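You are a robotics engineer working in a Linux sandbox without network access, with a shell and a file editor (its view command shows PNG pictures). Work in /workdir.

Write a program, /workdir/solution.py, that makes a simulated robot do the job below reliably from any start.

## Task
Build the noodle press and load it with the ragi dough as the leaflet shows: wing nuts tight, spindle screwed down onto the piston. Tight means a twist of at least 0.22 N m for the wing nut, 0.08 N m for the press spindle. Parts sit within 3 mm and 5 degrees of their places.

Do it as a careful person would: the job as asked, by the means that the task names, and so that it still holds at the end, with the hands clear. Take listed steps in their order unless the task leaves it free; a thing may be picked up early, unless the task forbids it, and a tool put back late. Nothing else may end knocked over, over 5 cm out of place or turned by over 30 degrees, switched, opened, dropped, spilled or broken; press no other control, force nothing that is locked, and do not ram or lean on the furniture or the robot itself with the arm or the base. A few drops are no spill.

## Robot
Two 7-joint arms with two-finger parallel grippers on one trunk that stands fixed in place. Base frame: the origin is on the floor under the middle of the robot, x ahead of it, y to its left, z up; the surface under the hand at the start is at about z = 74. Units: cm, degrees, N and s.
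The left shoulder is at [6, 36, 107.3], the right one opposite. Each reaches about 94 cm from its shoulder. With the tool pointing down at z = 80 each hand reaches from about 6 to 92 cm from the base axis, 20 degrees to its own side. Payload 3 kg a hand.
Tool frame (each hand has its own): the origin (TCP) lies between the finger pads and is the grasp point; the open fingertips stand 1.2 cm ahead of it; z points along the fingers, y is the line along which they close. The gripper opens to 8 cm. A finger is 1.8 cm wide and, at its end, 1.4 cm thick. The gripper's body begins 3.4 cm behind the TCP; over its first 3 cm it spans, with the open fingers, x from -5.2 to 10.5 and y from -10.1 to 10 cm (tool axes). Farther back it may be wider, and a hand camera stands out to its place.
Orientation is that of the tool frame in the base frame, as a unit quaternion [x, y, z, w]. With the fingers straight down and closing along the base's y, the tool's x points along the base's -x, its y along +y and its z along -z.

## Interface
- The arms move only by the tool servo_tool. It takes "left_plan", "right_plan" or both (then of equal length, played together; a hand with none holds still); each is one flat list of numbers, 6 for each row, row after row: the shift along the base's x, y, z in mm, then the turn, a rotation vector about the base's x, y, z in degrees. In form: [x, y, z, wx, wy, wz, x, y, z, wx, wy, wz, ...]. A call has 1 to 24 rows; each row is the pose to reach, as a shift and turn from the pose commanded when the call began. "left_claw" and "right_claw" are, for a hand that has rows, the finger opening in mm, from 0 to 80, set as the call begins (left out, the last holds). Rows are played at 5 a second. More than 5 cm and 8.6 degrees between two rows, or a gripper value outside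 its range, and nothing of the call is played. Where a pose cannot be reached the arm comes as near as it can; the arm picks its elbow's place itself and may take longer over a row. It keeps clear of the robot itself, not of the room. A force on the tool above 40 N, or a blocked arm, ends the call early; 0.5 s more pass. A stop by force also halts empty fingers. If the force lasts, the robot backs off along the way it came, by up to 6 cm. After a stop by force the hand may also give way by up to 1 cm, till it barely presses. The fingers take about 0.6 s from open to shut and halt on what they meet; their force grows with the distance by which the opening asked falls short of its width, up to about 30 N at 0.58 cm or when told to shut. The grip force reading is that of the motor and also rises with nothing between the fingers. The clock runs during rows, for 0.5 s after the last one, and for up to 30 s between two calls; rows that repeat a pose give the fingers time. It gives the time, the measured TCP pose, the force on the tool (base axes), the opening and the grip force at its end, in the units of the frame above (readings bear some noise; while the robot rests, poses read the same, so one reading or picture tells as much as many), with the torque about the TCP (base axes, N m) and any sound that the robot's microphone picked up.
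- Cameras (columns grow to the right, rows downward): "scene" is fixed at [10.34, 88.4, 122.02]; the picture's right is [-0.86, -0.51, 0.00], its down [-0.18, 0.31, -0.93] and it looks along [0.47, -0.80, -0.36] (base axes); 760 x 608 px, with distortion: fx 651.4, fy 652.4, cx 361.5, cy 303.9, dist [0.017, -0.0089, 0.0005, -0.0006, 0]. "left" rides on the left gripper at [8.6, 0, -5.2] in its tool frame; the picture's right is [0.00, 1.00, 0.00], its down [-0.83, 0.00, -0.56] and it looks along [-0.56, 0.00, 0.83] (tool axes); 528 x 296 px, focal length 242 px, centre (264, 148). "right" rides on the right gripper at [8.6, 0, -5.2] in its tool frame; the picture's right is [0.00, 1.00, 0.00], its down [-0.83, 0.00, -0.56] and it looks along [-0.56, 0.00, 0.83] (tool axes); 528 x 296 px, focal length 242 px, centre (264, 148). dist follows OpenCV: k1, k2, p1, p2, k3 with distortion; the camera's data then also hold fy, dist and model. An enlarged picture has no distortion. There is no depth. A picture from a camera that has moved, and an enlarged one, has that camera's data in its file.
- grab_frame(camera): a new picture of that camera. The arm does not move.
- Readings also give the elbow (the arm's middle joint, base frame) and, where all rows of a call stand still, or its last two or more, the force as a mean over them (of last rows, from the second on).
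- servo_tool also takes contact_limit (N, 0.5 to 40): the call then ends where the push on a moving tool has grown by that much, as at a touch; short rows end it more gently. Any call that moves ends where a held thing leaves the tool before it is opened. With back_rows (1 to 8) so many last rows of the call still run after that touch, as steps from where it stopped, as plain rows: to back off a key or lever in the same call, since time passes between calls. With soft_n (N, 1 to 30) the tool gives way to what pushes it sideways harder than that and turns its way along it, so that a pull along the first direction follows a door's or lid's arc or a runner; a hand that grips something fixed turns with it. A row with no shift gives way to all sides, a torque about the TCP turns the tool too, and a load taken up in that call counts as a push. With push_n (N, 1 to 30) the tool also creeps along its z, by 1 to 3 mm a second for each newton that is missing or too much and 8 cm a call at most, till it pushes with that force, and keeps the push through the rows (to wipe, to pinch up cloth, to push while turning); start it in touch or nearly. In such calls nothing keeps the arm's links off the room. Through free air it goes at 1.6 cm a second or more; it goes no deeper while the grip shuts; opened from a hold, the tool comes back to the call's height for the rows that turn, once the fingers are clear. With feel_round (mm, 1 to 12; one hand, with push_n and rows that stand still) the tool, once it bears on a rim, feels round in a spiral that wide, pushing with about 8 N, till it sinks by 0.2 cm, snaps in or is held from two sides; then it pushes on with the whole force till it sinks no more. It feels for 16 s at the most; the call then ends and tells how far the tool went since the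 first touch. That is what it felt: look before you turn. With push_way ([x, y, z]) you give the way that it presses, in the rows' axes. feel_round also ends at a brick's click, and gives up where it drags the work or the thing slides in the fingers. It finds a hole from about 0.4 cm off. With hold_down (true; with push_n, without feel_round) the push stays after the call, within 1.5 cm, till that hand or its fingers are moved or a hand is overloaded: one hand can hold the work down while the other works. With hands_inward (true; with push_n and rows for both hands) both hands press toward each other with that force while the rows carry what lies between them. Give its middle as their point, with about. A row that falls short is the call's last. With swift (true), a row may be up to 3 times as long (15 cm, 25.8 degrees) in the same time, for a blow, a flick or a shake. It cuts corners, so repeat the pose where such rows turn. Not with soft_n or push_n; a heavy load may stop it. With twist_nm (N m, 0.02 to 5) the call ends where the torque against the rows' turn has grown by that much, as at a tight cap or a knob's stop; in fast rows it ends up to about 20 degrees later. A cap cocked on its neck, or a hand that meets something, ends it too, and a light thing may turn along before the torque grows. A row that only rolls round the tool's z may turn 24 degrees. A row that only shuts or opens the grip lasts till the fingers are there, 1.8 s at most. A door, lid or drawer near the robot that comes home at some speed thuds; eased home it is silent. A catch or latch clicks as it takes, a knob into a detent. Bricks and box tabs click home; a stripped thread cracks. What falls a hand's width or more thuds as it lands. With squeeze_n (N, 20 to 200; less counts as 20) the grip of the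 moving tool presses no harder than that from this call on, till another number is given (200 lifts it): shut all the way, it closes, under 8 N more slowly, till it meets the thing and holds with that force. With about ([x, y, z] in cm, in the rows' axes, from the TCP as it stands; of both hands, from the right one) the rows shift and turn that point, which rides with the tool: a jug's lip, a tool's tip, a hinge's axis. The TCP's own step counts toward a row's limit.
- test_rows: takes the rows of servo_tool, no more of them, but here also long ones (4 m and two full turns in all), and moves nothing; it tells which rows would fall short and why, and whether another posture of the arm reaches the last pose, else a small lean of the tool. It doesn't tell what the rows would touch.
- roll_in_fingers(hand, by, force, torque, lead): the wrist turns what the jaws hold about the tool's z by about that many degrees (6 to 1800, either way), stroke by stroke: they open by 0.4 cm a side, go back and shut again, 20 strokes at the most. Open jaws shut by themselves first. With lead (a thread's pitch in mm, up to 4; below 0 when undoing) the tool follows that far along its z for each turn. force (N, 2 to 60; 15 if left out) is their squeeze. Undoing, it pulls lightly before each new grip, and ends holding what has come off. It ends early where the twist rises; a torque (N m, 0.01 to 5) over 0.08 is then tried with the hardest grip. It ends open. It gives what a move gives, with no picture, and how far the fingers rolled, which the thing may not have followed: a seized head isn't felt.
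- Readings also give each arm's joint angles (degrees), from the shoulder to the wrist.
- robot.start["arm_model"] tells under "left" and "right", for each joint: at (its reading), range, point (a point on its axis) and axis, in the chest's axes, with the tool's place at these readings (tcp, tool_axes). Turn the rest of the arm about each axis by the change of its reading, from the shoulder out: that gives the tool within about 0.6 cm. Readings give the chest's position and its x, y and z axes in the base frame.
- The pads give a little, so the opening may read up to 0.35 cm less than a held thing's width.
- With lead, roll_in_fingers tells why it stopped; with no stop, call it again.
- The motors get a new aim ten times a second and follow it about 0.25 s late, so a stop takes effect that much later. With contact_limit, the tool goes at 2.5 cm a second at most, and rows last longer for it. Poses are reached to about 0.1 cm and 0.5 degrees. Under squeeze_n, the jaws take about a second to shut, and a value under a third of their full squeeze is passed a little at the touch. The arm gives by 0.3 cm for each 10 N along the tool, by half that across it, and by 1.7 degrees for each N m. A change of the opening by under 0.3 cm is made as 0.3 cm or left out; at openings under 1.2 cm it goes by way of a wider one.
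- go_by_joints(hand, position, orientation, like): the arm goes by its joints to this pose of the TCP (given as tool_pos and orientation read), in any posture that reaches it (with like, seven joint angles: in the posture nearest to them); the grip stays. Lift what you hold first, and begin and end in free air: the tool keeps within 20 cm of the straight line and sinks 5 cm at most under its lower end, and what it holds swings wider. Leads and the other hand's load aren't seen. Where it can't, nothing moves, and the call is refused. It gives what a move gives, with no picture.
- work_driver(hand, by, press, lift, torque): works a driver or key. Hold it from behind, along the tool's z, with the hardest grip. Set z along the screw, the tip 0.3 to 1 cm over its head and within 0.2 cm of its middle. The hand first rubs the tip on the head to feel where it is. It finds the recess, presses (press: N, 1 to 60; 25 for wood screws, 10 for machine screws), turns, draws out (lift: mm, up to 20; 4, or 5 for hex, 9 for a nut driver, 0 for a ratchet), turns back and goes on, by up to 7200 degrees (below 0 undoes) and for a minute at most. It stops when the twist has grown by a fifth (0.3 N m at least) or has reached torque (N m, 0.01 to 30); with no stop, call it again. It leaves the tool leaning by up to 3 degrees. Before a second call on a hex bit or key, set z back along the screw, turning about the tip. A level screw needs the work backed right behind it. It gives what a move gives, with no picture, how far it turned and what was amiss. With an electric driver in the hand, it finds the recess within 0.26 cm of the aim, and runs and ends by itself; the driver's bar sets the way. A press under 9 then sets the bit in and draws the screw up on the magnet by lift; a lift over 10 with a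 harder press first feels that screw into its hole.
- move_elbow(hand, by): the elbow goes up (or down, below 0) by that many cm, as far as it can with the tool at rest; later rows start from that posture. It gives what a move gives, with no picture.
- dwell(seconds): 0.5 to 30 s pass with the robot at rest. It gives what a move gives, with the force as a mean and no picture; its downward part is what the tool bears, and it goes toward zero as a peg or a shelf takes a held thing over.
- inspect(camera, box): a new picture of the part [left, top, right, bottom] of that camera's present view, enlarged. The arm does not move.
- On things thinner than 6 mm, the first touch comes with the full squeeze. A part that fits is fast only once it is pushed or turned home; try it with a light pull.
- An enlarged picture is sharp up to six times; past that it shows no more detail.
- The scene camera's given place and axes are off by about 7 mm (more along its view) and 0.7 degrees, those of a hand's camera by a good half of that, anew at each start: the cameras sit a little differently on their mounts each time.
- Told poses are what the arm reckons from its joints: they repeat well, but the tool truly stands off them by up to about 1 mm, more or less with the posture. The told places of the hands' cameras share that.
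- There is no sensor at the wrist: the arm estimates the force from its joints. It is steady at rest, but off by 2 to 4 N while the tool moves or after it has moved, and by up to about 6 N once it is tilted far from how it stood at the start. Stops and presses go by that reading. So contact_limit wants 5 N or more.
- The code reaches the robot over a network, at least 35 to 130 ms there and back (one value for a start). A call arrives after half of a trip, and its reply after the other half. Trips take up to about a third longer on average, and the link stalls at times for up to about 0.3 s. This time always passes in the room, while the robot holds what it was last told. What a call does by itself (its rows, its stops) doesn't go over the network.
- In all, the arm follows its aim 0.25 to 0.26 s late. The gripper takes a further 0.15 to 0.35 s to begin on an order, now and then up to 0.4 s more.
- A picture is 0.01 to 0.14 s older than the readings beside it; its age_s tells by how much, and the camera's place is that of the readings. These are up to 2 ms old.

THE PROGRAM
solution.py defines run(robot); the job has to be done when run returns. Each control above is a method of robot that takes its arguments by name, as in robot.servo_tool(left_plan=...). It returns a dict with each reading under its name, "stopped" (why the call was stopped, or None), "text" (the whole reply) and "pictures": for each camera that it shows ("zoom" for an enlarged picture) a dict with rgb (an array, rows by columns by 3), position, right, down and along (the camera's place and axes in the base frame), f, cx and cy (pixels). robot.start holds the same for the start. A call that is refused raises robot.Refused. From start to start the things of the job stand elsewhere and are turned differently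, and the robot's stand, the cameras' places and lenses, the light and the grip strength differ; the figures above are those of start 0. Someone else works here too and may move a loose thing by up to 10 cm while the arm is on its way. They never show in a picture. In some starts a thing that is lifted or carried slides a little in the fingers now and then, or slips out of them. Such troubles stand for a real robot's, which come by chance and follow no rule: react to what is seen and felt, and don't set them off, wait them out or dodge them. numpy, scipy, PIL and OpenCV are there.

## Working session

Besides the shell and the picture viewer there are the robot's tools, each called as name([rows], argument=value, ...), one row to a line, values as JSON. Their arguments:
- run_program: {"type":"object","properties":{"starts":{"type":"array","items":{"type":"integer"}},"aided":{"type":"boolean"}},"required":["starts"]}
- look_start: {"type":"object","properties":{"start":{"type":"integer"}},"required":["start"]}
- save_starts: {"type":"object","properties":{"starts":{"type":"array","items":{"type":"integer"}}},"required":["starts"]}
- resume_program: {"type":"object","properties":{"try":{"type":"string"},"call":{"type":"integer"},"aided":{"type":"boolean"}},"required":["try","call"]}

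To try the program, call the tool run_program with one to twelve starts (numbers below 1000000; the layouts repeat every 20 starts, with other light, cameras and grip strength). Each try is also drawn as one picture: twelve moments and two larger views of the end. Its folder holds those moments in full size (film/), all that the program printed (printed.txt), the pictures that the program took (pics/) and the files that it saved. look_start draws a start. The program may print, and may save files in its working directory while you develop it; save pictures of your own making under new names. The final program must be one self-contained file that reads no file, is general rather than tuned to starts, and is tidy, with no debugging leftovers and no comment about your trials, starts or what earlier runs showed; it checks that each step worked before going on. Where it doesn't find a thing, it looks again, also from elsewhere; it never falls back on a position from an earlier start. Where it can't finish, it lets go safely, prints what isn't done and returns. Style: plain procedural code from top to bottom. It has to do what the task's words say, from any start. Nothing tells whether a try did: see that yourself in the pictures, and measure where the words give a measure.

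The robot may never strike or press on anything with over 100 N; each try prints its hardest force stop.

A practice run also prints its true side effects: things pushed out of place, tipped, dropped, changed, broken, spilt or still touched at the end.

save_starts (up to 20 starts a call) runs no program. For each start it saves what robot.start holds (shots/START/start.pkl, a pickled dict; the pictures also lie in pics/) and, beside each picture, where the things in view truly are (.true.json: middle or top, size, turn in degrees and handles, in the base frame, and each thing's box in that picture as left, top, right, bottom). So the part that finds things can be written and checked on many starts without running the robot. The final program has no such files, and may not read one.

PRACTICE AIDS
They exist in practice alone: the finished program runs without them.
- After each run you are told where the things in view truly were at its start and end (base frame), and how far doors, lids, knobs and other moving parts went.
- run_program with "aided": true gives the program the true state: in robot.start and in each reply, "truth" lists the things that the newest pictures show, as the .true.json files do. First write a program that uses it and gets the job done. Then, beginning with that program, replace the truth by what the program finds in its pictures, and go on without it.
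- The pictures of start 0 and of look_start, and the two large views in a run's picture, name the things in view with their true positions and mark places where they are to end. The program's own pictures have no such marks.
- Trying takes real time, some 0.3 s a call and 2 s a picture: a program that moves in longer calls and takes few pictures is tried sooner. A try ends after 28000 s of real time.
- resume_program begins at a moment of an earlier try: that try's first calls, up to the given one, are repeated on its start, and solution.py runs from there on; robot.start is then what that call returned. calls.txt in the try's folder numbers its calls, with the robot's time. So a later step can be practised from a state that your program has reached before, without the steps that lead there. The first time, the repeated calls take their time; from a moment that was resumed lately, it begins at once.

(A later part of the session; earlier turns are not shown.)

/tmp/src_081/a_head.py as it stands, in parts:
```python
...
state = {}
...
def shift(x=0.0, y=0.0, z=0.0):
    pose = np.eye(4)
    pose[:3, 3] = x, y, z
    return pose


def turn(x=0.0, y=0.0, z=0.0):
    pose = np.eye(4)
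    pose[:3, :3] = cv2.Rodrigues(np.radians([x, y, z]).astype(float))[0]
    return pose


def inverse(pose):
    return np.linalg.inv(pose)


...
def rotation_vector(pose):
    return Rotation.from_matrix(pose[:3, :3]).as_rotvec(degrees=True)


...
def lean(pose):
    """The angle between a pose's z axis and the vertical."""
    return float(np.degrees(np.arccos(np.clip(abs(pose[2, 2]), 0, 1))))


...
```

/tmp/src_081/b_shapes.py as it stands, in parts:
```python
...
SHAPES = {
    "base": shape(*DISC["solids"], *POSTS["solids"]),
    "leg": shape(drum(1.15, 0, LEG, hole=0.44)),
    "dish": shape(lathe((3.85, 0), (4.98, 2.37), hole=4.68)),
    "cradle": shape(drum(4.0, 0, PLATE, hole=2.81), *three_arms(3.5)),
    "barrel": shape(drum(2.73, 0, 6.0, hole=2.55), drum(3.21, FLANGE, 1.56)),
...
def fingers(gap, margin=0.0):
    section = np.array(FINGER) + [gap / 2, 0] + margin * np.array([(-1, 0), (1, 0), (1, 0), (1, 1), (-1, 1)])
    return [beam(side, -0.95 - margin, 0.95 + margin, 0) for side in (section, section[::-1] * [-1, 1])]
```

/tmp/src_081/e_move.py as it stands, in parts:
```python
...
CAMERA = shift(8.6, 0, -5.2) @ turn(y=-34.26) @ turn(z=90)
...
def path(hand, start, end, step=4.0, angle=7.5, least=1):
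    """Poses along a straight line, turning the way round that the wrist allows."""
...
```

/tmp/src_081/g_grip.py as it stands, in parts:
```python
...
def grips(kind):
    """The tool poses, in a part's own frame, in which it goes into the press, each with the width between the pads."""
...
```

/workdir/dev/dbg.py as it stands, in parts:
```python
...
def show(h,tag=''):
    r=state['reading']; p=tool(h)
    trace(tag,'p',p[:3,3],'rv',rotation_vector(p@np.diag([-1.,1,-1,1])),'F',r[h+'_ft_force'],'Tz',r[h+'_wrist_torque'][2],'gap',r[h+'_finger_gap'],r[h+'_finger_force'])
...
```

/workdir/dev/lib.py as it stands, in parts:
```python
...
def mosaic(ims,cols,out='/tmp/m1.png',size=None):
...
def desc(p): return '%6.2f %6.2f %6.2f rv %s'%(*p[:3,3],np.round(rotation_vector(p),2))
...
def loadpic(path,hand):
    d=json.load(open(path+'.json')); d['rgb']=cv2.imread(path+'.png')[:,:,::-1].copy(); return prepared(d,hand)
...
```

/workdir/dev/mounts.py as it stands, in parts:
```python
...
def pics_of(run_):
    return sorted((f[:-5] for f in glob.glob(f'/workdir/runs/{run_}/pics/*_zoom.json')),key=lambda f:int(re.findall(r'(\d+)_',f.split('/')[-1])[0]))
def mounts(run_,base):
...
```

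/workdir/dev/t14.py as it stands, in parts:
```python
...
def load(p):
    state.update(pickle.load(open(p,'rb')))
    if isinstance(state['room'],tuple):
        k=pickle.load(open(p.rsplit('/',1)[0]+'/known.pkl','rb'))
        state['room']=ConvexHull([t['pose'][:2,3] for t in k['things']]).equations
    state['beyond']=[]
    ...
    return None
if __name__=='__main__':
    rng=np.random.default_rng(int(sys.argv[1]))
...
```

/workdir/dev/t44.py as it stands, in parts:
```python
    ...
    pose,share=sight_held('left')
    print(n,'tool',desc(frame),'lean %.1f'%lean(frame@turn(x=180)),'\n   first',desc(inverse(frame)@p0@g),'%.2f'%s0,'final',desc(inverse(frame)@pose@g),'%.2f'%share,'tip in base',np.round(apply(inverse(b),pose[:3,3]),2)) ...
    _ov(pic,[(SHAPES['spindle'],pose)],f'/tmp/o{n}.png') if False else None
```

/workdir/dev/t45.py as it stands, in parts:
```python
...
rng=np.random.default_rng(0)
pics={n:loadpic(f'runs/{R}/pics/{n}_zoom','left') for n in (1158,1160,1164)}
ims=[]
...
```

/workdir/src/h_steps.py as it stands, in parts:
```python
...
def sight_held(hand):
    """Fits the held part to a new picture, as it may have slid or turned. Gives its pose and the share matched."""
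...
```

```bash
cd /workdir && cat > dev/t46.py <<'E'
exec(open('dev/t14.py').read().split("if __name__")[0]); exec(open('dev/mounts.py').read())
def overlay(*a,**k): pass
def true_error(*a): return ''
def trace(*a): pass
import os,io,contextlib
runs=sorted(os.path.basename(r) for r in glob.glob('runs/078_*')+glob.glob('runs/08[01]_*'))
out={}
for R in runs[int(sys.argv[1])::2]:
    s=int(R.split('start')[1])%20
    t=[t for t in json.load(open(f'shots/{s}/pics/000_scene.true.json'))['things'] if t['name']=='press base'][0]
    try:
        with contextlib.redirect_stdout(io.StringIO()): b=mounts(R,shift(*t['centre'][:2],74)@turn(z=t['yaw']))
    except Exception as e: print(R,'fail',e); continue
    fs=pics_of(R)
    zs=[(f.split('/')[-1],(loadpic(f,'left')['told']@inverse(CAMERA))) for f in fs[-(14 if R!='081_start227' else 140):]]
    out[R]=(dict(state['mount']),b,zs)
    print(R,' '.join('%s:%.1f'%(n[:-5],p[2,3]) for n,p in zs[-8:]),flush=True)
pickle.dump(out,open(f'/tmp/sp{sys.argv[1]}.pkl','wb'))
E
(python dev/t46.py 0 > /tmp/a0 2>&1 &  python dev/t46.py 1 > /tmp/a1 2>&1; wait); cat /tmp/a0 /tmp/a1 | sort
```

```text
078_start200 1027:93.0 1029:93.0 1166:89.6 1168:85.2 1171:82.6 1173:85.6 1177:99.5 1179:99.5
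078_start201 901:93.0 903:93.0 1018:89.8 1020:85.3 1023:82.7 1025:85.7 1028:99.6 1030:99.6
078_start202 901:93.2 903:93.2 1041:89.9 1043:85.4 1046:82.9 1048:85.9 1052:99.8 1054:99.8
078_start203 900:93.2 902:93.2 1014:89.8 1016:85.3 1019:82.8 1021:85.8 1025:99.7 1027:99.7
078_start204 877:93.1 879:93.1 995:89.6 997:85.2 1000:82.7 1002:85.6 1006:99.7 1008:99.7
078_start205 1025:90.0 1027:85.5 1030:83.0 1032:86.0 1036:99.8 1038:99.8 1049:99.8 1051:99.8
078_start206 798:78.8 801:79.2 815:82.6 817:78.1 820:75.6 822:78.6 826:93.0 828:93.0
078_start207 1020:93.0 1022:93.0 1152:89.9 1154:85.3 1157:82.8 1159:85.8 1163:99.7 1165:99.7
078_start208 1137:92.9 1139:92.9 1262:89.8 1264:85.3 1267:82.8 1269:85.8 1273:99.7 1275:99.7
078_start209 986:93.2 988:93.1 1105:89.7 1107:85.2 1110:82.7 1112:85.7 1116:99.7 1118:99.7
078_start210 899:93.0 901:93.0 1014:89.7 1016:85.2 1019:82.7 1021:85.7 1025:99.8 1027:99.8
078_start211 1153:112.0 1159:113.2 1162:114.5 1165:116.3 1170:116.3 1173:114.6 1176:113.3 1179:112.0
080_start212 941:93.1 943:93.1 1055:89.8 1057:85.3 1060:82.8 1062:85.7 1066:99.7 1068:99.7
080_start213 1043:93.1 1045:93.1 1161:89.9 1163:85.4 1166:82.9 1168:86.0 1172:99.8 1174:99.8
080_start214 934:93.1 936:93.1 1054:89.8 1056:85.3 1059:82.9 1061:85.8 1065:99.7 1067:99.7
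080_start215 866:93.1 868:93.1 978:89.4 981:84.9 984:82.5 986:85.5 990:99.5 992:99.5
080_start216 1047:89.7 1049:85.1 1052:82.7 1054:85.6 1058:99.6 1060:99.6 1072:99.6 1074:99.7
080_start217 1006:93.1 1008:93.1 1134:89.8 1136:85.3 1139:82.8 1141:85.8 1145:99.7 1147:99.7
080_start218 1022:93.0 1024:93.0 1156:89.8 1158:85.3 1161:82.8 1163:85.8 1167:99.7 1169:99.7
080_start219 936:93.1 938:93.1 1047:89.7 1049:85.2 1052:82.7 1055:85.7 1059:99.6 1061:99.6
080_start220 570:112.0 575:113.3 578:114.5 581:116.3 586:116.2 589:114.6 592:113.2 596:111.9
080_start221 954:93.0 956:93.0 1062:89.7 1064:85.2 1067:82.8 1069:85.8 1073:99.7 1075:99.7
080_start222 3082:112.0 3087:113.3 3090:114.6 3093:116.4 3098:116.3 3101:114.6 3104:113.3 3107:112.0
080_start223 959:92.9 961:92.9 1072:89.9 1075:85.4 1078:82.9 1080:85.9 1084:99.8 1086:99.8
081_start224 865:93.1 867:93.1 983:89.7 985:85.2 988:82.6 990:85.7 994:99.5 996:99.5
081_start225 1033:93.1 1035:93.1 1150:89.8 1152:85.3 1155:82.8 1157:85.8 1161:99.8 1163:99.8
081_start226 910:93.3 912:93.2 1019:89.8 1021:85.3 1024:82.7 1026:85.8 1030:99.6 1032:99.6
081_start227 1585:103.3 1588:101.2 1591:101.2 1594:99.4 1599:103.2 1602:101.2 1605:101.1 1608:99.4
081_start228 932:93.1 934:93.1 1053:89.9 1055:85.4 1058:82.9 1060:85.9 1064:99.8 1066:99.8
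081_start229 950:93.1 952:93.1 1057:89.8 1059:85.3 1062:82.8 1064:85.8 1068:99.6 1070:99.6
081_start230 862:93.0 864:93.0 974:89.8 976:85.3 979:82.7 981:85.8 985:99.6 987:99.6
081_start231 972:93.1 974:93.1 1097:89.8 1099:85.3 1103:82.9 1105:85.8 1109:99.7 1111:99.7
081_start232 1031:101.2 1035:101.1 1042:89.8 1044:85.3 1047:82.8 1049:85.7 1053:99.8 1055:99.8
081_start233 998:93.1 1000:93.1 1121:89.8 1123:85.3 1126:82.9 1128:85.8 1133:99.7 1135:99.7
081_start234 1162:93.0 1164:93.0 1281:89.7 1283:85.2 1286:82.8 1288:85.8 1292:99.6 1294:99.6
081_start235 945:93.1 947:93.1 1058:89.7 1060:85.3 1063:82.8 1065:85.8 1069:99.7 1071:99.7
```

```bash
cd /workdir && grep -v '#D$' src/d_find.py; grep -n "SOCKET\|SPINDLE_BAR" src/a_head.py src/b_shapes.py src/f_survey.py
```

```text
# ---------------------------------------------------------------- finding things on the table

def lying(radius, length):
    return shift(z=radius) @ turn(y=90) @ shift(z=-length / 2)


# The ways in which each thing can rest: its pose over a point of the table, the height of its
# plainest edges, and the turn after which it looks the same again (0 if it is round).
RESTS = {
    "leaflet": [(np.eye(4), 0.3, 360)],
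    "base": [(np.eye(4), 1.4, 120)],
    "cradle": [(shift(z=1.4), 2.2, 120), (np.eye(4), PLATE, 120)],
    "head plate": [(np.eye(4), PLATE, 120)],
    "dish": [(np.eye(4), 2.37, 0)],
    "spindle": [(shift(z=SOCKET), SPINDLE_BAR + SOCKET, 180), (turn(y=-2) @ lying(0.85, 8.4) @ turn(z=90), 0.9, 360)],
    "barrel": [(np.eye(4), 6.0, 0), (shift(z=3.0) @ turn(y=96) @ shift(z=-3), 3.0, 360)],
    "dough": [(shift(z=0.4), 3.3, 0), (np.eye(4), 2.9, 0), (lying(1.92, 3.1), 1.92, 180)],
    "piston": [(np.eye(4), 0.9, 0), (shift(z=1.92) @ turn(y=125) @ shift(z=-0.92), 1.9, 360)],
    "die": [(np.eye(4), 1.2, 0)],
    "leg": [(np.eye(4), LEG, 0), (lying(1.15, LEG), 1.15, 180)],
    "sleeve": [(np.eye(4), SLEEVE, 0), (lying(0.9, SLEEVE), 0.9, 180)],
    "wing nut": [(lying(0.86, 2.2) @ turn(z=90), 1.0, 360), (np.eye(4), 1.3, 180)],
}
WORK_AREA = (15, 100, -55, 85)
COUNTS = {"leg": 3, "sleeve": 3, "wing nut": 3}
HOLDERS = {"cradle": "pad", "dough": "saucer", "spindle": "block"}
COLOURS = {"leaflet": "pale", "base": "green", "cradle": "brass", "head plate": "brass", "dish": "steel",
           "spindle": "brown", "barrel": "brass", "dough": "brown", "piston": "brass", "die": "steel",
           "leg": "black", "sleeve": "steel", "wing nut": "steel"}


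def colour_of(picture, form, pose):
    """Warmth, greenness and lightness just inside a shape's edges, against the picture as a whole."""
    edges = outline_of(form, apply(inverse(pose), camera(picture)[:3, 3]))
    edges = edges[(edges[:, 6:9] != edges[:, 9:12]).any(1)]
    points = apply(pose, edges[:, :3] - 0.12 * (edges[:, 6:9] + edges[:, 9:12]))
    pixels = project(picture, points[in_view(picture, points)])[0]
    if len(pixels) < 5:
        return np.zeros(3)
    inside = sample(picture["smooth"], pixels[None])[0]
    around = picture["smooth"][::8, ::8].reshape(-1, 3)
    around = around[np.ptp(around, axis=1) <= max(0.5, np.percentile(np.ptp(around, axis=1), 10))]
    mix = np.array([[1, 0, -1], [-1, 1, 0], [1, 1, 1]]).T / [1 + TINT, 1 + TINT, 3]
    return np.median(inside @ mix, axis=0) - np.median(around @ mix, axis=0)


def has_colour(picture, kind, pose):
    warm, green, light = colour_of(picture, HANDLE if kind == "spindle" else SHAPES[kind], pose)
    return {"green": green > 0.06, "brass": warm > 0.5, "brown": 0.15 < warm < 0.8 and green < -0.08,
            "black": light < -0.25 and abs(warm) < 0.3, "pale": light > 0.1 and warm < 0.5,
            "steel": warm < 0.4 and abs(green) < 0.15 and light > -0.3}[COLOURS[kind]]


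def edge_map(picture, height, area, cell):
    """The edge directions of a picture laid onto a level plane, as doubled angles."""
    xs, ys = np.arange(area[0], area[1], cell), np.arange(area[2], area[3], cell)
    pixels = project(picture, np.stack(np.broadcast_arrays(xs[:, None], ys[None], height), -1))[0]
    flat = cv2.GaussianBlur(sample(picture["smooth"], pixels), (0, 0), 0.8)
    dx, dy = cv2.Sobel(flat, -1, 0, 1) / 8, cv2.Sobel(flat, -1, 1, 0) / 8
    cosine, sine = (dx * dx - dy * dy).sum(2), 2 * (dx * dy).sum(2)
    power = np.hypot(cosine, sine) + 1e-9
    scale = in_frame(picture, pixels) / (power + 0.03 * np.sqrt(power))
    return (cosine * scale).astype(np.float32), (sine * scale).astype(np.float32)


def stencil(form, pose, level, cell):
    """The doubled angles of a shape's edges near one height, as seen from straight above."""
    edges = outline_of(form, apply(inverse(pose), [0, 0, 200.0]))
    points, directions = apply(pose, edges[:, :3]), edges[:, 3:6] @ pose[:3, :3].T
    keep = (np.abs(points[:, 2] - level) < 0.95) & (np.abs(directions[:, 2]) < 0.7)
    cells = np.round(points[keep, :2] / cell).astype(int)
    angles = 2 * np.arctan2(directions[keep, 0], -directions[keep, 1])
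    half = np.abs(cells).max()
    layers = np.zeros((2, 2 * half + 1, 2 * half + 1), np.float32)
    for layer, values in zip(layers, (np.cos(angles), np.sin(angles))):
        np.add.at(layer, tuple((cells + half).T), values / len(cells))
    return layers


def covered_area(picture, height, limits):
    eye = camera(picture)
    size = np.array(picture["rgb"].shape[1::-1])
    rays = np.c_[(np.array([[0, 0], [0, 1], [1, 0], [1, 1]]) * size - picture["centre"]) / picture["f"], np.ones(4)]
    rays = rays @ eye[:3, :3].T
    corners = eye[:3, 3] + rays * ((height - eye[2, 3]) / np.minimum(rays[:, 2], -0.2))[:, None]
    low, high = np.maximum(corners.min(0)[:2], limits[::2]), np.minimum(corners.max(0)[:2], limits[1::2])
    return low[0], high[0], low[1], high[1]


def candidates(picture, kind, rest, limits):
    """Poses at which a thing's plainest edges would explain edges of the picture, with their scores."""
    resting, level, period = rest
    form = SHAPES[kind]
    cell = 0.12 if form["radius"] < 4.5 else 0.2 if form["radius"] < 20 else 0.35
    area = covered_area(picture, state["table"] + level, limits)
    if min(area[1] - area[0], area[3] - area[2]) < 2:
        return []
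    maps = edge_map(picture, state["table"] + level, area, cell)
    yaws = np.arange(0, period, 100 * cell / form["radius"] * 1.8) if period and kind != "base" else [0.0]
    if kind == "leaflet":
        yaws = np.arange(-30, 30.1, 1.5)
    best, best_yaw = np.full(maps[0].shape, -1.0), np.zeros(maps[0].shape)
    for yaw in yaws:
        layers = stencil(form, turn(z=yaw) @ resting, level, cell)
        score = sum(cv2.filter2D(a, -1, b, borderType=cv2.BORDER_CONSTANT) for a, b in zip(maps, layers))
        best_yaw[score > best] = yaw
        best = np.maximum(best, score)
    window = np.ones((2 * int(1.0 / cell) + 1,) * 2, np.uint8)
    peaks = np.argwhere((best >= cv2.dilate(best, window)) & (best > 0.18))
    found = []
    for i, j in sorted(peaks, key=lambda peak: -best[tuple(peak)])[:12]:
        pose = shift(area[0] + i * cell, area[2] + j * cell, state["table"]) @ turn(z=best_yaw[i, j]) @ resting
        if has_colour(picture, kind, pose):
            found.append((float(best[i, j]), pose))
    return found


def showing(pictures, kind, pose):
    """The pictures in which a thing at this pose would show."""
    if kind == "leaflet":
        return [p for p in pictures if len(visible_edges(p, SHAPES[kind], pose)[0]) > 15]
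    return [p for p in pictures if in_frame(p, project(p, middle_of(kind, pose))[0])]


def the(kind):
    return next(thing for thing in state["things"] if thing["kind"] == kind)


def others_than(thing):
    return [other for other in state["things"] if other is not thing]


def apart_from(thing):
    """The other things, leaving out the holder on which this one stands."""
    return [other for other in others_than(thing) if other["kind"] != HOLDERS.get(thing["kind"])
            or distance(other["pose"], thing["pose"]) > 1.5 or lean(thing["pose"]) > 10]


def solids_of(things):
    return [(SHAPES[thing["kind"]], thing["pose"]) for thing in things]


def refined(pictures, kind, pose, others, reach=0.5):
    """Fits a thing that rests on the table. Gives its pose and the share of its edges that were matched."""
    form, blockers = SHAPES[kind], solids_of(others)
    if kind == "leaflet":
        return fit(pictures, form, pose, [2, 2, 0.05, 0.05, 0.5, 5], 2 * reach, pose, blockers)
    frame = shift(*apply(pose, form["middle"])) @ turn(z=heading(pose[:3, 2]))
    freedom = [1, 1, 0.3 if kind in ("dough", "spindle") else 0.1, 0.2, 0.2, 15]
    if kind in ("wing nut", "spindle") and lean(pose) > 45:
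        freedom = [1, 1, 0.1, 8, 1, 15]
    elif kind == "spindle":
        blockers.append((SHAPES["block"], shift(z=-SOCKET) @ pose))
    forms = (form, SPINDLE_CORE) if kind == "spindle" else (form,)
    return max((fit(pictures, form, pose, freedom, reach, frame, blockers) for form in forms), key=share_of)


def overlaps(kind, pose, others):
    """Whether a thing at this pose would stand in the place of another one, rather than just graze it."""
    points = apply(pose, np.vstack([SHAPES[kind]["edges"][::5, :3], SHAPES[kind]["middle"]]))
    for form, other in solids_of(others):
        local = apply(inverse(other), points)
        if form is SHAPES[kind] and np.linalg.norm(local[-1] - form["middle"]) < 1.2:
            return True
        if np.linalg.norm(local - form["middle"], axis=1).min() < form["radius"]:
            inside = np.min([gap_to(solid, local) for solid in form["solids"]], axis=0) < -0.25
            if inside[-1] or inside.mean() > 0.06:
                return True
    return False


def on_leaflet(kind, pose, margin):
    """Whether a part at this pose would lie behind the leaflet's face or this near it, and so be just a mark on it."""
    x, y, _ = apply(inverse(the("leaflet")["pose"] @ LEAFLET), middle_of(kind, pose))
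    return x > -margin and abs(y) < 21 + margin


def distinct(kind, results):
    kept = []
    for share, pose in sorted(results, key=first, reverse=True):
        if not overlaps(kind, pose, [{"kind": kind, "pose": other} for _, other in kept]):
            kept.append((share, pose))
    return kept


def find(pictures, kind, others, limits=WORK_AREA, rests=None):
    """Everything in the pictures that could be of this kind, as (share of matched edges, pose), the best first."""
    seen = sorted(((score, number, pose) for number, rest in enumerate(rests or RESTS[kind]) for picture in pictures
                   for score, pose in candidates(picture, kind, rest, limits)), key=first, reverse=True)
    tried, results = [], []
    for _, number, pose in seen:
        if len(tried) >= 6 + 4 * COUNTS.get(kind, 1):
            break
        if any(number == n and distance(pose, p) < 1.0 for n, p in tried) or overlaps(kind, pose, others):
            continue
        views = showing(pictures, kind, pose)
        middle, eyes = apply(pose, [SHAPES[kind]["middle"]]), [camera(view)[:3, 3] for view in views]
        if all(any(hidden(form, other, eye, middle, 0)[0] for form, other in solids_of(others)) for eye in eyes):
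            continue
        tried.append((number, pose))
        if kind == "leaflet":
            pose = best_shift(views, SHAPES[kind], pose, np.arange(-30, 30, 0.4)[:, None] * pose[:3, 1], 0.6)[0]
        pose, share = refined(showing(pictures, kind, pose), kind, pose, others)
        if not overlaps(kind, pose, others):
            results.append((share, pose))
    return distinct(kind, results)


def fit_freely(pictures, kind, pose, others, tilts):
    """The best fit of a part that may lie any way, starting from a pose with each of these tilts."""
    middle = shift(*middle_of(kind, pose))
    return max((fit(pictures, SHAPES[kind], middle @ tilt @ inverse(middle) @ pose, [1, 1, 1, 12, 12, 12], 0.6, middle,
                    solids_of(others)) for tilt in tilts), key=share_of)


def find_leaning(pictures, kind, others, limits):
    """Like find, for a part that may lean on something or lie on the press."""
    form, (x, y), results = SHAPES[kind], the("base")["pose"][:2, 3], []
    tilts = [np.eye(4), *(turn(z=a) @ turn(y=b) @ turn(z=-a) for a in range(0, 360, 45) for b in (11, 26))]
    press = max(limits[0], x - 10), min(limits[1], x + 10), max(limits[2], y - 10), min(limits[3], y + 10)
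    for height, area in ((1.0, limits), (CRADLE + 2, press), (HEAD + 0.5, press)):
        seen = [(score, picture, level + height, pose) for resting, level, period in RESTS[kind] for picture in pictures
                for score, pose in candidates(picture, kind, (shift(z=height) @ resting, level + height, period), area)]
        for _, picture, level, pose in sorted(seen, key=first, reverse=True)[:10]:
            pivot = shift(*middle_of(kind, pose)[:2], state["table"] + level)
            ray = pivot[:3, 3] - camera(picture)[:3, 3]
            shifts = np.arange(-2.5, 2.6, 0.2)[:, None] * ray / ray[2]
            tilted = [pivot @ tilt @ inverse(pivot) @ pose for tilt in tilts]
            pose = max((best_shift(pictures, form, start, shifts, 0.2) for start in tilted), key=share_of)[0]
            pose, share = fit_freely(pictures, kind, pose, others, tilts[:1])
            if share > 0.35:
                pose, share = fit_freely(pictures, kind, pose, others, tilts)
            shown, whole = (sum(len(visible_edges(view, form, pose, blockers)[0]) for view in pictures)
                            for blockers in (solids_of(others), ()))
            share *= min(1.0, 1.4 * shown / (whole + 1))
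            firm = [other for other in others if share < 0.55 or "place" in other or other["kind"] == kind]
            sunk = apply(pose, CLOUDS[kind])[:, 2].min() < state["table"] - 0.3
            if not (sunk or on_leaflet(kind, pose, 2.5) or overlaps(kind, pose, firm)):
                results.append((share, pose))
    return distinct(kind, results)


src/b_shapes.py:104:SPINDLE_BAR = 7.55
src/b_shapes.py:105:SOCKET = 0.8
src/b_shapes.py:139:HANDLE = shape(drum(0.67, -4.0, 4.0, at=shift(z=SPINDLE_BAR) @ turn(y=90)))
```

```bash
cd /workdir && grep -v '#D$' src/f_survey.py
```

```text
# ---------------------------------------------------------------- getting to know the table

def survey(offset=0.0):
    """Pictures of the whole table from above, by both hands."""
    pictures = []
    rows = [(30, 0, 35), (37, 14, 29), (41, 25, 29), (42, 37, 29)]
    for hand, ys in (("right", (0, -28)), ("left", (56, 28))):
        for y in ys:
            for x, slant, size in rows:
                eye = np.array([x, y + offset, state["table"] + 47])
                pose = viewpoint(eye, 0, 0, slant)
                travel(hand, pose, opening=8)
                pictures.append(photograph(hand, apply(pose @ CAMERA, [0, 0, 47]), size))
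            rows.reverse()
    return pictures


def sight_base(picture, guess, reach, sweep):
    """Fits the base to one picture: its disc first, then its rods, turned by up to sweep from the guess."""
    starts = [slid([picture], DISC, shift(z=rise) @ guess, reach) for rise in (-1, -0.5, 0, 0.5, 1)]
    pose = max((fit([picture], DISC, start, [1, 1, 1, 0.1, 0.1, 0.01], 0.4) for start in starts), key=share_of)[0]
    nudges = np.array([(x, y, 0) for x in (-0.12, 0, 0.12) for y in (-0.12, 0, 0.12)])
    turned = [best_shift([picture], POSTS, pose @ turn(z=yaw), nudges, 0.15) for yaw in np.arange(-sweep, sweep, 1.5)]
    pose = max(turned, key=share_of)[0]
    fits = [fit([picture], SHAPES["base"], pose, [1, 1, 1, 0.5, 0.5, 5], span) for span in (0.3, 0.7)]
    return max(fits, key=share_of)


def calibrate_hand(hand, base):
    """Looks at the base from several sides to learn how the hand's camera sits. Gives the base's pose."""
    middle = base[:3, 3] + [0, 0, 8.5]
    ahead = heading(middle - SHOULDERS[hand])
    pictures = []
    for yaw, slant in ((0, 34), (-55, 42), (55, 42), (90, 25), (-90, 25), (0, 8), (0, 50)):
        poses = [viewpoint(middle, away, ahead + yaw, slant) for away in (31, 35, 40)]
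        poses = [pose for pose in poses if reachable(hand, pose, 2) and pose[2, 3] > state["table"] + 22]
        if poses:
            travel(hand, poses[0])
            pictures.append(photograph(hand, middle, 25))
    fits = [sight_base(picture, base, 1.8, 60) for picture in pictures]
    for _ in range(2):
        good = [(picture, pose) for picture, (pose, share) in zip(pictures, fits)
                if share > max(0.6, max(map(share_of, fits)) - 0.12)]
        if not good:
            return None
        base = calibrate(hand, good)
        fits = [fit([picture], SHAPES["base"], base, [0.3, 0.3, 0.3, 0.2, 0.2, 1], 0.3) for picture in pictures]
    return base


def missing(kind):
    return COUNTS.get(kind, 1) - sum(thing["kind"] == kind for thing in state["things"])


def take_stock(pictures, thorough):
    """Adds to the known things what is still missing and shows in the pictures."""
    for kind in filter(missing, RESTS):
        rests = RESTS[kind] if thorough else RESTS[kind][:1]
        for share, pose in find(pictures, kind, state["things"], rests=rests)[:missing(kind)]:
            if share > 0.45:
                state["things"].append({"kind": kind, "pose": pose, "missed": []})
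                if kind in HOLDERS:
                    state["things"].append({"kind": HOLDERS[kind], "pose": shift(*pose[:2, 3], state["table"])})


def find_base(pictures):
    """Adds the press base to the known things, and calibrates both hands' cameras on it."""
    seen = [item for picture in pictures for item in candidates(picture, "base", RESTS["base"][0], WORK_AREA)]
    base = max(seen, key=first, default=(0, None))[1]
    for hand in reversed(HANDS):
        base = None if base is None else calibrate_hand(hand, base)
    if base is not None:
        state["things"].append({"kind": "base", "pose": base, "place": np.eye(4)})


def get_to_know():
    """Finds the things on the table, looking again from elsewhere while some are missing. Says whether all were found."""
    for offset in (0, 12, -12):
        pictures = survey(offset)
        if missing("base"):
            find_base(pictures)
        if not missing("base"):
            take_stock(pictures, thorough=offset != 0)
        if not any(map(missing, RESTS)):
            places = [thing["pose"][:2, 3] for thing in state["things"]]
            state["room"] = ConvexHull(places).equations
            return True
    print("Not found:", ", ".join(filter(missing, RESTS)))
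    return False
```

```bash
cd /workdir && cat > dev/t47.py <<'E'
exec(open('dev/t14.py').read().split("if __name__")[0]); exec(open('dev/mounts.py').read())
_ov=overlay
def overlay(*a,**k): pass
def true_error(*a): return ''
def trace(*a): pass
D={**pickle.load(open('/tmp/sp0.pkl','rb')),**pickle.load(open('/tmp/sp1.pkl','rb'))}
g=grips('spindle')[0][0]
def sets():
    for R in sorted(D):
        M,b,zs=D[R]
        i=[i for i,(n,p) in enumerate(zs[:-2]) if 82<p[2,3]<83.2 and abs(zs[i+1][1][2,3]-p[2,3]-3)<0.2 and zs[i+2][1][2,3]>99]
        if i: yield R,M,b,zs[i[0]:i[0]+3]
def replay(R,M,zs,dz=0,rng=None,show=None):
    global tool,gap,close_up
    state['mount']={'left':M['left']@(shift(*rng.normal(0,0.04,3))@turn(*rng.normal(0,0.08,3)) if rng else np.eye(4))}
    state['things']=[{'kind':'block','pose':shift(*zs[0][1][:2,3],74)}]
    state['grip']=shift(0,0,dz)@inverse(g)
    if rng: state['grip']=shift(*rng.normal(0,0.05,3))@state['grip']@turn(z=rng.normal(0,1))
    out=[]
    for n,frame in zs:
        pic=loadpic(f'runs/{R}/pics/{n}','left')
        pic['blockers']=[({"solids": fingers(1.9, 0.15), "middle": np.zeros(3), "radius": 9}, frame)]
        tool=lambda h: frame; gap=lambda h:1.9; close_up=lambda *a:pic
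        state['held']={'kind':'spindle'}
        pose,share=sight_held('left'); state['grip']=inverse(frame)@pose
        out.append((state['grip']@g,share,state['grip'][:3,3].copy()))
        if show is not None: show.append(_ov(pic,SHAPES['spindle'],pose,scale=2))
    return out
if __name__=='__main__':
    for R,M,b,zs in sets():
        z=zs[0][1][2,3]
        o=replay(R,M,zs,dz=z-82.7)
        print(R[-3:],'z %.2f'%z,'table %.2f'%b[2,3],'lean %.1f'%lean(zs[2][1]@turn(x=180)),'|'.join('%5.2f %s %.2f'%(p[2,3]-(z-82.7),np.round(rotation_vector(p)[:2],1),s) for p,s,_ in o),o[-1][2].round(2),flush=True)
E
python dev/t47.py
```

```text
200 z 82.64 table 74.03 lean 0.7 -0.10 [ 0.2 -0.2] 0.83|-0.10 [0.8 0.1] 0.84|-0.11 [ 1.  -0.5] 0.83 [-0.07 -0.12  7.68]
201 z 82.75 table 74.06 lean 0.9 -0.13 [0.2 0.1] 0.75|-0.13 [0.5 0.1] 0.83|-0.20 [ 0.6 -1. ] 0.84 [-0.14 -0.12  7.7 ]
202 z 82.92 table 74.11 lean 1.6 -0.16 [0.2 0.7] 0.72|-0.22 [-0.2 -0.3] 0.81|-0.30 [ 0.  -1.3] 0.89 [-0.19  0.02  7.76]
203 z 82.82 table 74.08 lean 0.6 -0.06 [-2.4 -0.2] 0.86|-0.09 [-0.4  0.1] 0.81| 0.02 [ 0.3 -0.7] 0.86 [-0.05 -0.01  7.99]
204 z 82.68 table 74.09 lean 0.9 -0.04 [-0.7 -0.8] 0.86|-0.05 [ 0.6 -0.6] 0.85|-0.05 [ 0.4 -0.9] 0.89 [-0.1   0.01  7.78]
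205 z 83.03 table 74.12 lean 0.7 -0.24 [-0.  -0.2] 0.75|-0.26 [0.9 0.2] 0.85|-0.25 [1.1 0.7] 0.76 [ 0.07 -0.06  7.93]
207 z 82.80 table 74.07 lean 0.4 -0.08 [ 0.  -0.6] 0.78|-0.08 [ 0.5 -0.2] 0.77|-0.08 [ 0.4 -0.7] 0.86 [-0.08 -0.04  7.87]
208 z 82.82 table 74.02 lean 0.8 -0.03 [ 0.3 -0.9] 0.83|-0.03 [-0.3 -0.5] 0.82|-0.03 [-0.1 -0.8] 0.89 [-0.09  0.04  7.94]
209 z 82.71 table 74.12 lean 0.9 -0.19 [0.1 0.1] 0.81|-0.19 [-0.5  0.1] 0.82|-0.24 [-0.3 -0.7] 0.87 [-0.1   0.07  7.63]
210 z 82.72 table 74.07 lean 1.7  0.01 [-1.   1.4] 0.83| 0.03 [-0.   2.1] 0.80|-0.01 [0.3 1.6] 0.76 [ 0.23 -0.04  7.86]
212 z 82.77 table 74.19 lean 1.3 -0.11 [ 0.7 -1.4] 0.75|-0.11 [-0.4 -1.1] 0.78|-0.11 [-0.2 -1. ] 0.85 [-0.12  0.17  7.81]
213 z 82.91 table 74.08 lean 1.1 -0.14 [ 0.4 -0.3] 0.78|-0.15 [ 0.8 -0.1] 0.87|-0.17 [ 0.8 -0.6] 0.88 [-0.09 -0.04  7.89]
214 z 82.86 table 74.09 lean 0.4 -0.13 [-0.2 -0.1] 0.83|-0.14 [-0.2 -0.1] 0.82|-0.19 [ 0.  -0.7] 0.86 [-0.11  0.    7.82]
215 z 82.50 table 74.07 lean 1.3 -0.12 [ 0.1 -2.3] 0.74| 0.24 [0.7 2.4] 0.70| 0.28 [1.4 3.6] 0.69 [ 0.52 -0.13  7.92]
216 z 82.70 table 74.04 lean 1.8  0.04 [ 0.3 -2. ] 0.75| 0.04 [-0. -2.] 0.72| 0.03 [ 0.2 -2.1] 0.71 [-0.28 -0.03  7.87]
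217 z 82.85 table 74.10 lean 1.4 -0.11 [0.6 0.4] 0.87|-0.16 [-1.1 -0.3] 0.85|-0.21 [-1.  -1.2] 0.90 [-0.16  0.1   7.78]
218 z 82.75 table 74.10 lean 0.9 -0.07 [ 0.1 -0.7] 0.80|-0.07 [ 0.2 -0.7] 0.83|-0.07 [ 0.3 -0.9] 0.84 [-0.1  -0.01  7.83]
219 z 82.75 table 74.08 lean 0.9 -0.08 [-0.  -0.7] 0.79|-0.08 [ 0.4 -0.7] 0.81|-0.09 [ 0.4 -1. ] 0.88 [-0.13 -0.04  7.81]
221 z 82.81 table 74.04 lean 0.6 -0.10 [-0.2  0. ] 0.78|-0.10 [-0.5  0.4] 0.86|-0.10 [-0.2  0.2] 0.83 [0.02 0.07 7.86]
223 z 82.94 table 74.05 lean 0.8 -0.13 [-0.2 -0.5] 0.84|-0.13 [-0.8 -0.2] 0.88|-0.15 [-0.5 -1. ] 0.86 [-0.15  0.03  7.94]
224 z 82.63 table 73.91 lean 0.5  0.02 [1.  0.1] 0.80| 0.01 [-0.3  0.3] 0.83|-0.00 [-0.3 -0.1] 0.84 [-0.02 -0.05  7.77]
225 z 82.81 table 74.06 lean 1.5 -0.11 [ 0.3 -0.4] 0.80|-0.12 [-0.6 -0.3] 0.83|-0.12 [-0.1 -0.8] 0.88 [-0.11 -0.01  7.84]
226 z 82.73 table 74.06 lean 0.4 -0.03 [ 0.6 -0.5] 0.88|-0.03 [ 0.5 -0.2] 0.87|-0.04 [ 0.5 -0.6] 0.90 [-0.07 -0.01  7.84]
227 z 82.23 table 74.07 lean 4.9  0.11 [ 0.9 -2.4] 0.70| 0.06 [-0.   2.4] 0.63| 0.08 [-0.2  1.5] 0.67 [0.21 0.01 7.46]
228 z 82.94 table 74.10 lean 0.5 -0.15 [-0.1 -0.2] 0.77|-0.15 [0.4 0.1] 0.82|-0.15 [ 0.7 -0.8] 0.87 [-0.12 -0.02  7.93]
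229 z 82.82 table 74.12 lean 0.4 -0.15 [ 0.3 -0.7] 0.93|-0.15 [-0.4 -0.4] 0.87|-0.16 [-0.2 -0.7] 0.89 [-0.08  0.02  7.8 ]
230 z 82.73 table 74.05 lean 0.5 -0.12 [-0.3  0.5] 0.84|-0.12 [0.4 0.4] 0.87|-0.12 [0.6 0.4] 0.80 [ 0.05 -0.09  7.77]
231 z 82.85 table 74.03 lean 0.7 -0.17 [-0.  1.] 0.84|-0.19 [-0.3  1.1] 0.89|-0.17 [-0.1  1.4] 0.79 [0.18 0.03 7.83]
232 z 82.78 table 74.06 lean 1.0 -0.13 [ 0.3 -0.6] 0.77|-0.12 [ 0.4 -0.2] 0.85| 0.09 [ 0.3 -0.9] 0.83 [-0.16 -0.    8.01]
233 z 82.86 table 74.10 lean 1.0 -0.09 [-0.3 -0.5] 0.78|-0.10 [-0.5 -0.3] 0.83| 0.04 [ 0.  -0.7] 0.89 [-0.09  0.04  8.05]
234 z 82.78 table 74.06 lean 1.0 -0.16 [-0.6  0.3] 0.85|-0.17 [0.8 0.5] 0.80|-0.24 [ 0.8 -0.8] 0.85 [-0.11 -0.01  7.69]
235 z 82.81 table 74.06 lean 0.7 -0.09 [0.6 0.2] 0.89|-0.10 [-0.5  0.1] 0.87|-0.09 [-0.4 -0.4] 0.88 [-0.06 -0.    7.87]
```

```bash
cd /workdir && cat > dev/t48.py <<'E'
__name__='x'; exec(open('dev/t47.py').read())
ims=[]
for R,M,b,zs in sets():
    if R[-3:] in ('227','215','216','229'):
        show=[]; replay(R,M,zs,dz=zs[0][1][2,3]-82.75,show=show)
        ims+=[cv2.resize(i,(1056,592))[150:,370:690] for i in show[:]]
        print(R,desc(M['left']),[json.load(open(f'runs/{R}/pics/{n}.json'))['f'] for n,_ in zs])
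mosaic(ims,6)
E
python dev/t48.py
```

```text
080_start215  -0.37  -0.07   1.63 rv [-0.3  -0.16  0.09] [241.9, 241.9, 241.9]
080_start216   0.13  -0.14   0.26 rv [-0.12 -0.16 -0.15] [264.2, 263.3, 264.2]
081_start227   0.14  -0.14  -0.31 rv [-0.45 -0.05 -0.31] [276.5, 274.1, 271.2]
081_start229   0.00  -0.35   0.14 rv [ 0.34 -0.07  0.05] [265.2, 263.9, 263.3]
```

View /tmp/m1.png

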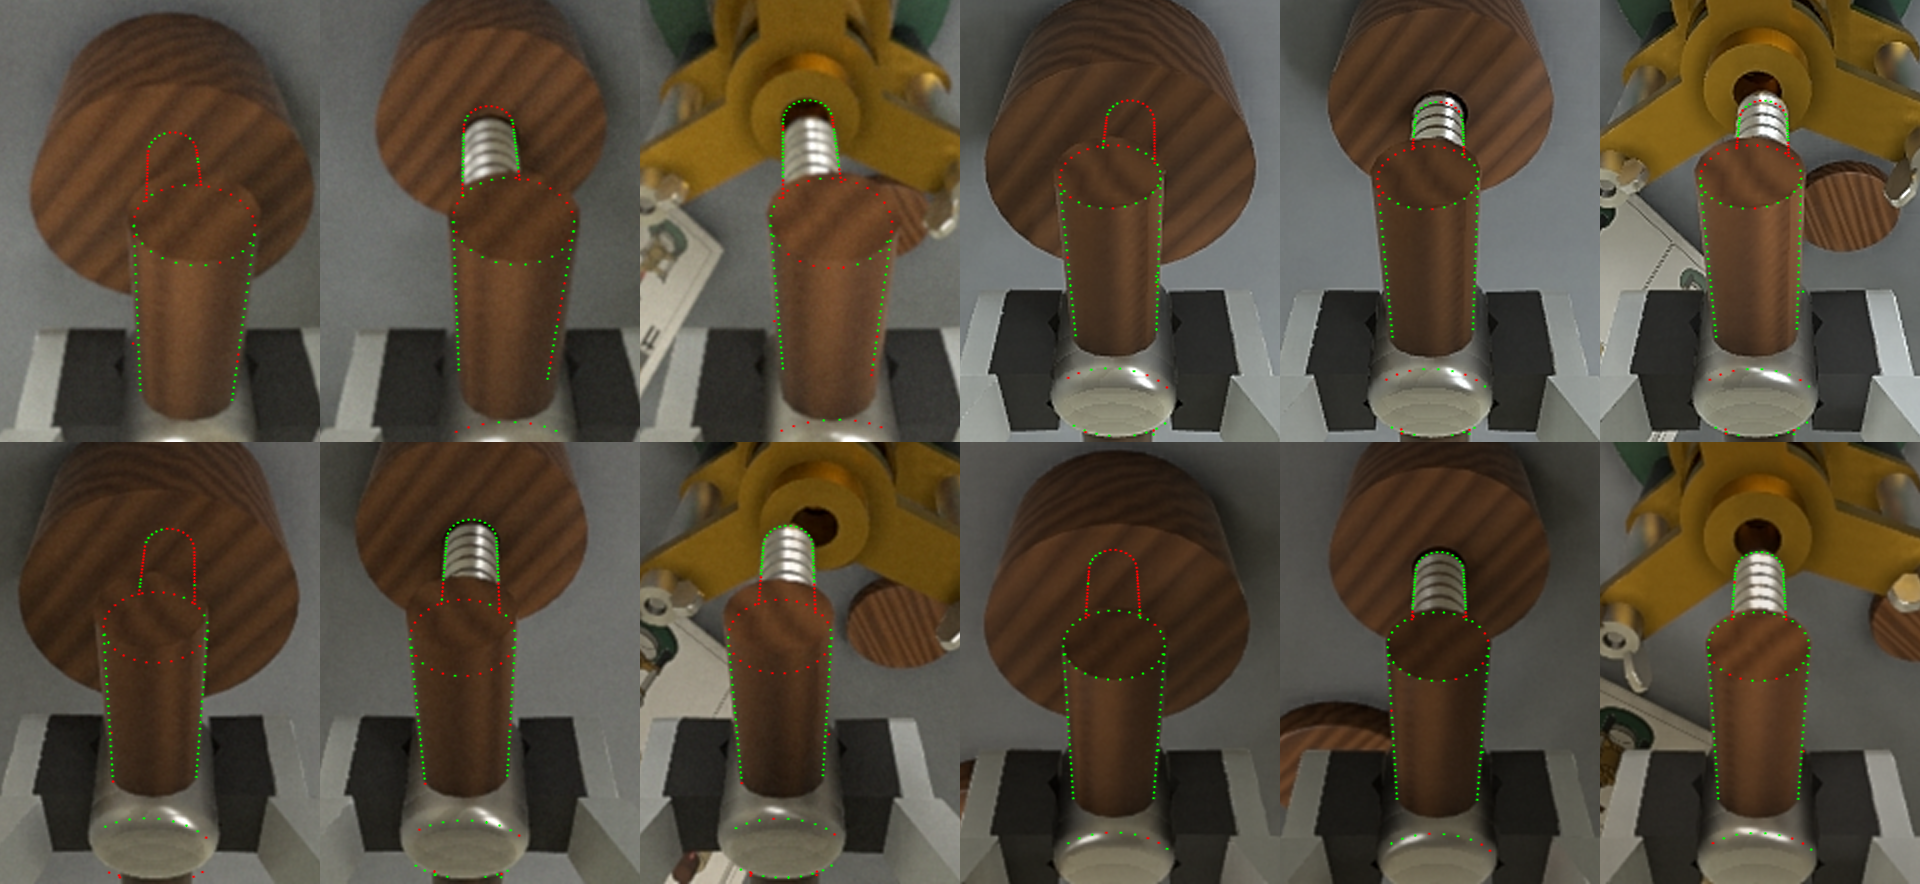

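```bash
cd /workdir; grep -n "^def aligned" -A8 src/*.py; grep -n "^def lean" -A4 src/*.py; grep -n "SOCKET" src/*.py | cut -c1-170; grep -n "def sight_held" -A32 src/h_steps.py
```

```text
src/a_head.py:71:def aligned(pose, axis):
src/a_head.py-72-    """The pose, turned about its origin the shortest way until its z axis, or the opposite, is this one."""
src/a_head.py-73-    axis = axis * np.sign(pose[:3, 2] @ axis)
src/a_head.py-74-    across = np.cross(pose[:3, 2], axis)
src/a_head.py-75-    angle = np.degrees(np.arcsin(min(1.0, np.linalg.norm(across))))
src/a_head.py-76-    return shift(*pose[:3, 3]) @ turn(*unit(across) * angle) @ shift(*-pose[:3, 3]) @ pose
src/a_head.py-77-
src/a_head.py-78-
src/a_head.py-79-def pointing_down(place, yaw, tilt=0.0):
src/a_head.py:66:def lean(pose):
src/a_head.py-67-    """The angle between a pose's z axis and the vertical."""
src/a_head.py-68-    return float(np.degrees(np.arccos(np.clip(abs(pose[2, 2]), 0, 1))))
src/a_head.py-69-
src/a_head.py-70-
src/b_shapes.py:105:SOCKET = 0.8
src/d_find.py:15:    "spindle": [(shift(z=SOCKET), SPINDLE_BAR + SOCKET, 180), (turn(y=-2) @ lying(0.85, 8.4) @ turn(z=90), 0.9, 360)],
src/d_find.py:153:        blockers.append((SHAPES["block"], shift(z=-SOCKET) @ pose))
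src/g_grip.py:46:    floor = state["table"] + (SOCKET if kind == "spindle" and lean(pose) < 45 else 0)
src/h_steps.py:268:    depth = 2 * SHAPES["block"]["middle"][2] - SOCKET
100:def sight_held(hand):
101-    """Fits the held part to a new picture, as it may have slid or turned. Gives its pose and the share matched."""
102-    kind, grip, frame = state["held"]["kind"], state["grip"], tool(hand)
103-    picture = close_up(hand, kind, frame @ grip)
104-    form, freedom = SHAPES[kind], np.array([0.02, 0.1, 0.2, 2, 2, 2])
105-    if kind == "dough":
106-        form, freedom = PINCHED_DOUGH, freedom * [1, 0.3, 1, 0.1, 0.1, 0.1]
107-        grip = shift(*grip[:3, 3]) @ aligned(turn(x=180), grip[:3, 2])
108-    around = standing() + solids_of([the("block")])
109-    pose, share = fit([picture], form, frame @ grip, freedom, 0.4, frame, around)
110-    if share < 0.8:
111-        slides = np.arange(0, 1.5, 0.1)[:, None] * (frame[:3, :3] @ unit(-frame[2, :3] * [1, 0, 1]))
112-        spins = range(-20, 21, 2) if kind in SYMMETRY else [0]
113-        starts = [best_shift([picture], form, frame @ turn(y=pivot) @ grip @ turn(z=spin), slides, 0.1)
114-                  for pivot in (0, -5, 5, -11, 11) for spin in spins]
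115-        sides = np.arange(-0.4, 0.41, 0.05)[:, None] * frame[:3, 1]
116-        rolled = [best_shift([picture], form, frame @ turn(x=angle) @ grip, sides, 0.1)
117-                  for angle in range(-8, 9, 2) if kind in THREADS]
118-        for start, _ in sorted(starts, key=share_of)[-4:] + sorted(rolled, key=share_of)[-3:]:
119-            other, more = fit([picture], form, start, freedom * [2, 1, 1, 2, 2, 2], 0.3, frame, around)
120-            more -= 0.05 + 0.08 * np.linalg.norm(middle_of(kind, other) - middle_of(kind, frame @ grip))
121-            if more > max(share, 0.6):
122-                pose, share = other, more
123-    trace('held',kind,desc(inverse(frame)@pose@inverse(grip)),'%.2f'%share,'gap',gap(hand),true_error(kind,pose,frame)); overlay(picture,[(form,pose)],'held '+kind) #D
124-    return pose, share if kind != "dough" or has_colour(picture, kind, pose) else 0.0
125-
126-
127-def still_held(hand):
128-    """Looks how the part now sits in the fingers. Says whether it is still there; if not, the hand draws back."""
129-    thing = state["held"]
130-    felt = gap(hand) > 0.15 and (thing["kind"] == "dough" or state["reading"][hand + "_finger_force"] > 8)
131-    pose, share = sight_held(hand) if felt else (None, 0.0)
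132-    if pose is None or thing["kind"] == "dough" and share < 0.5:
```

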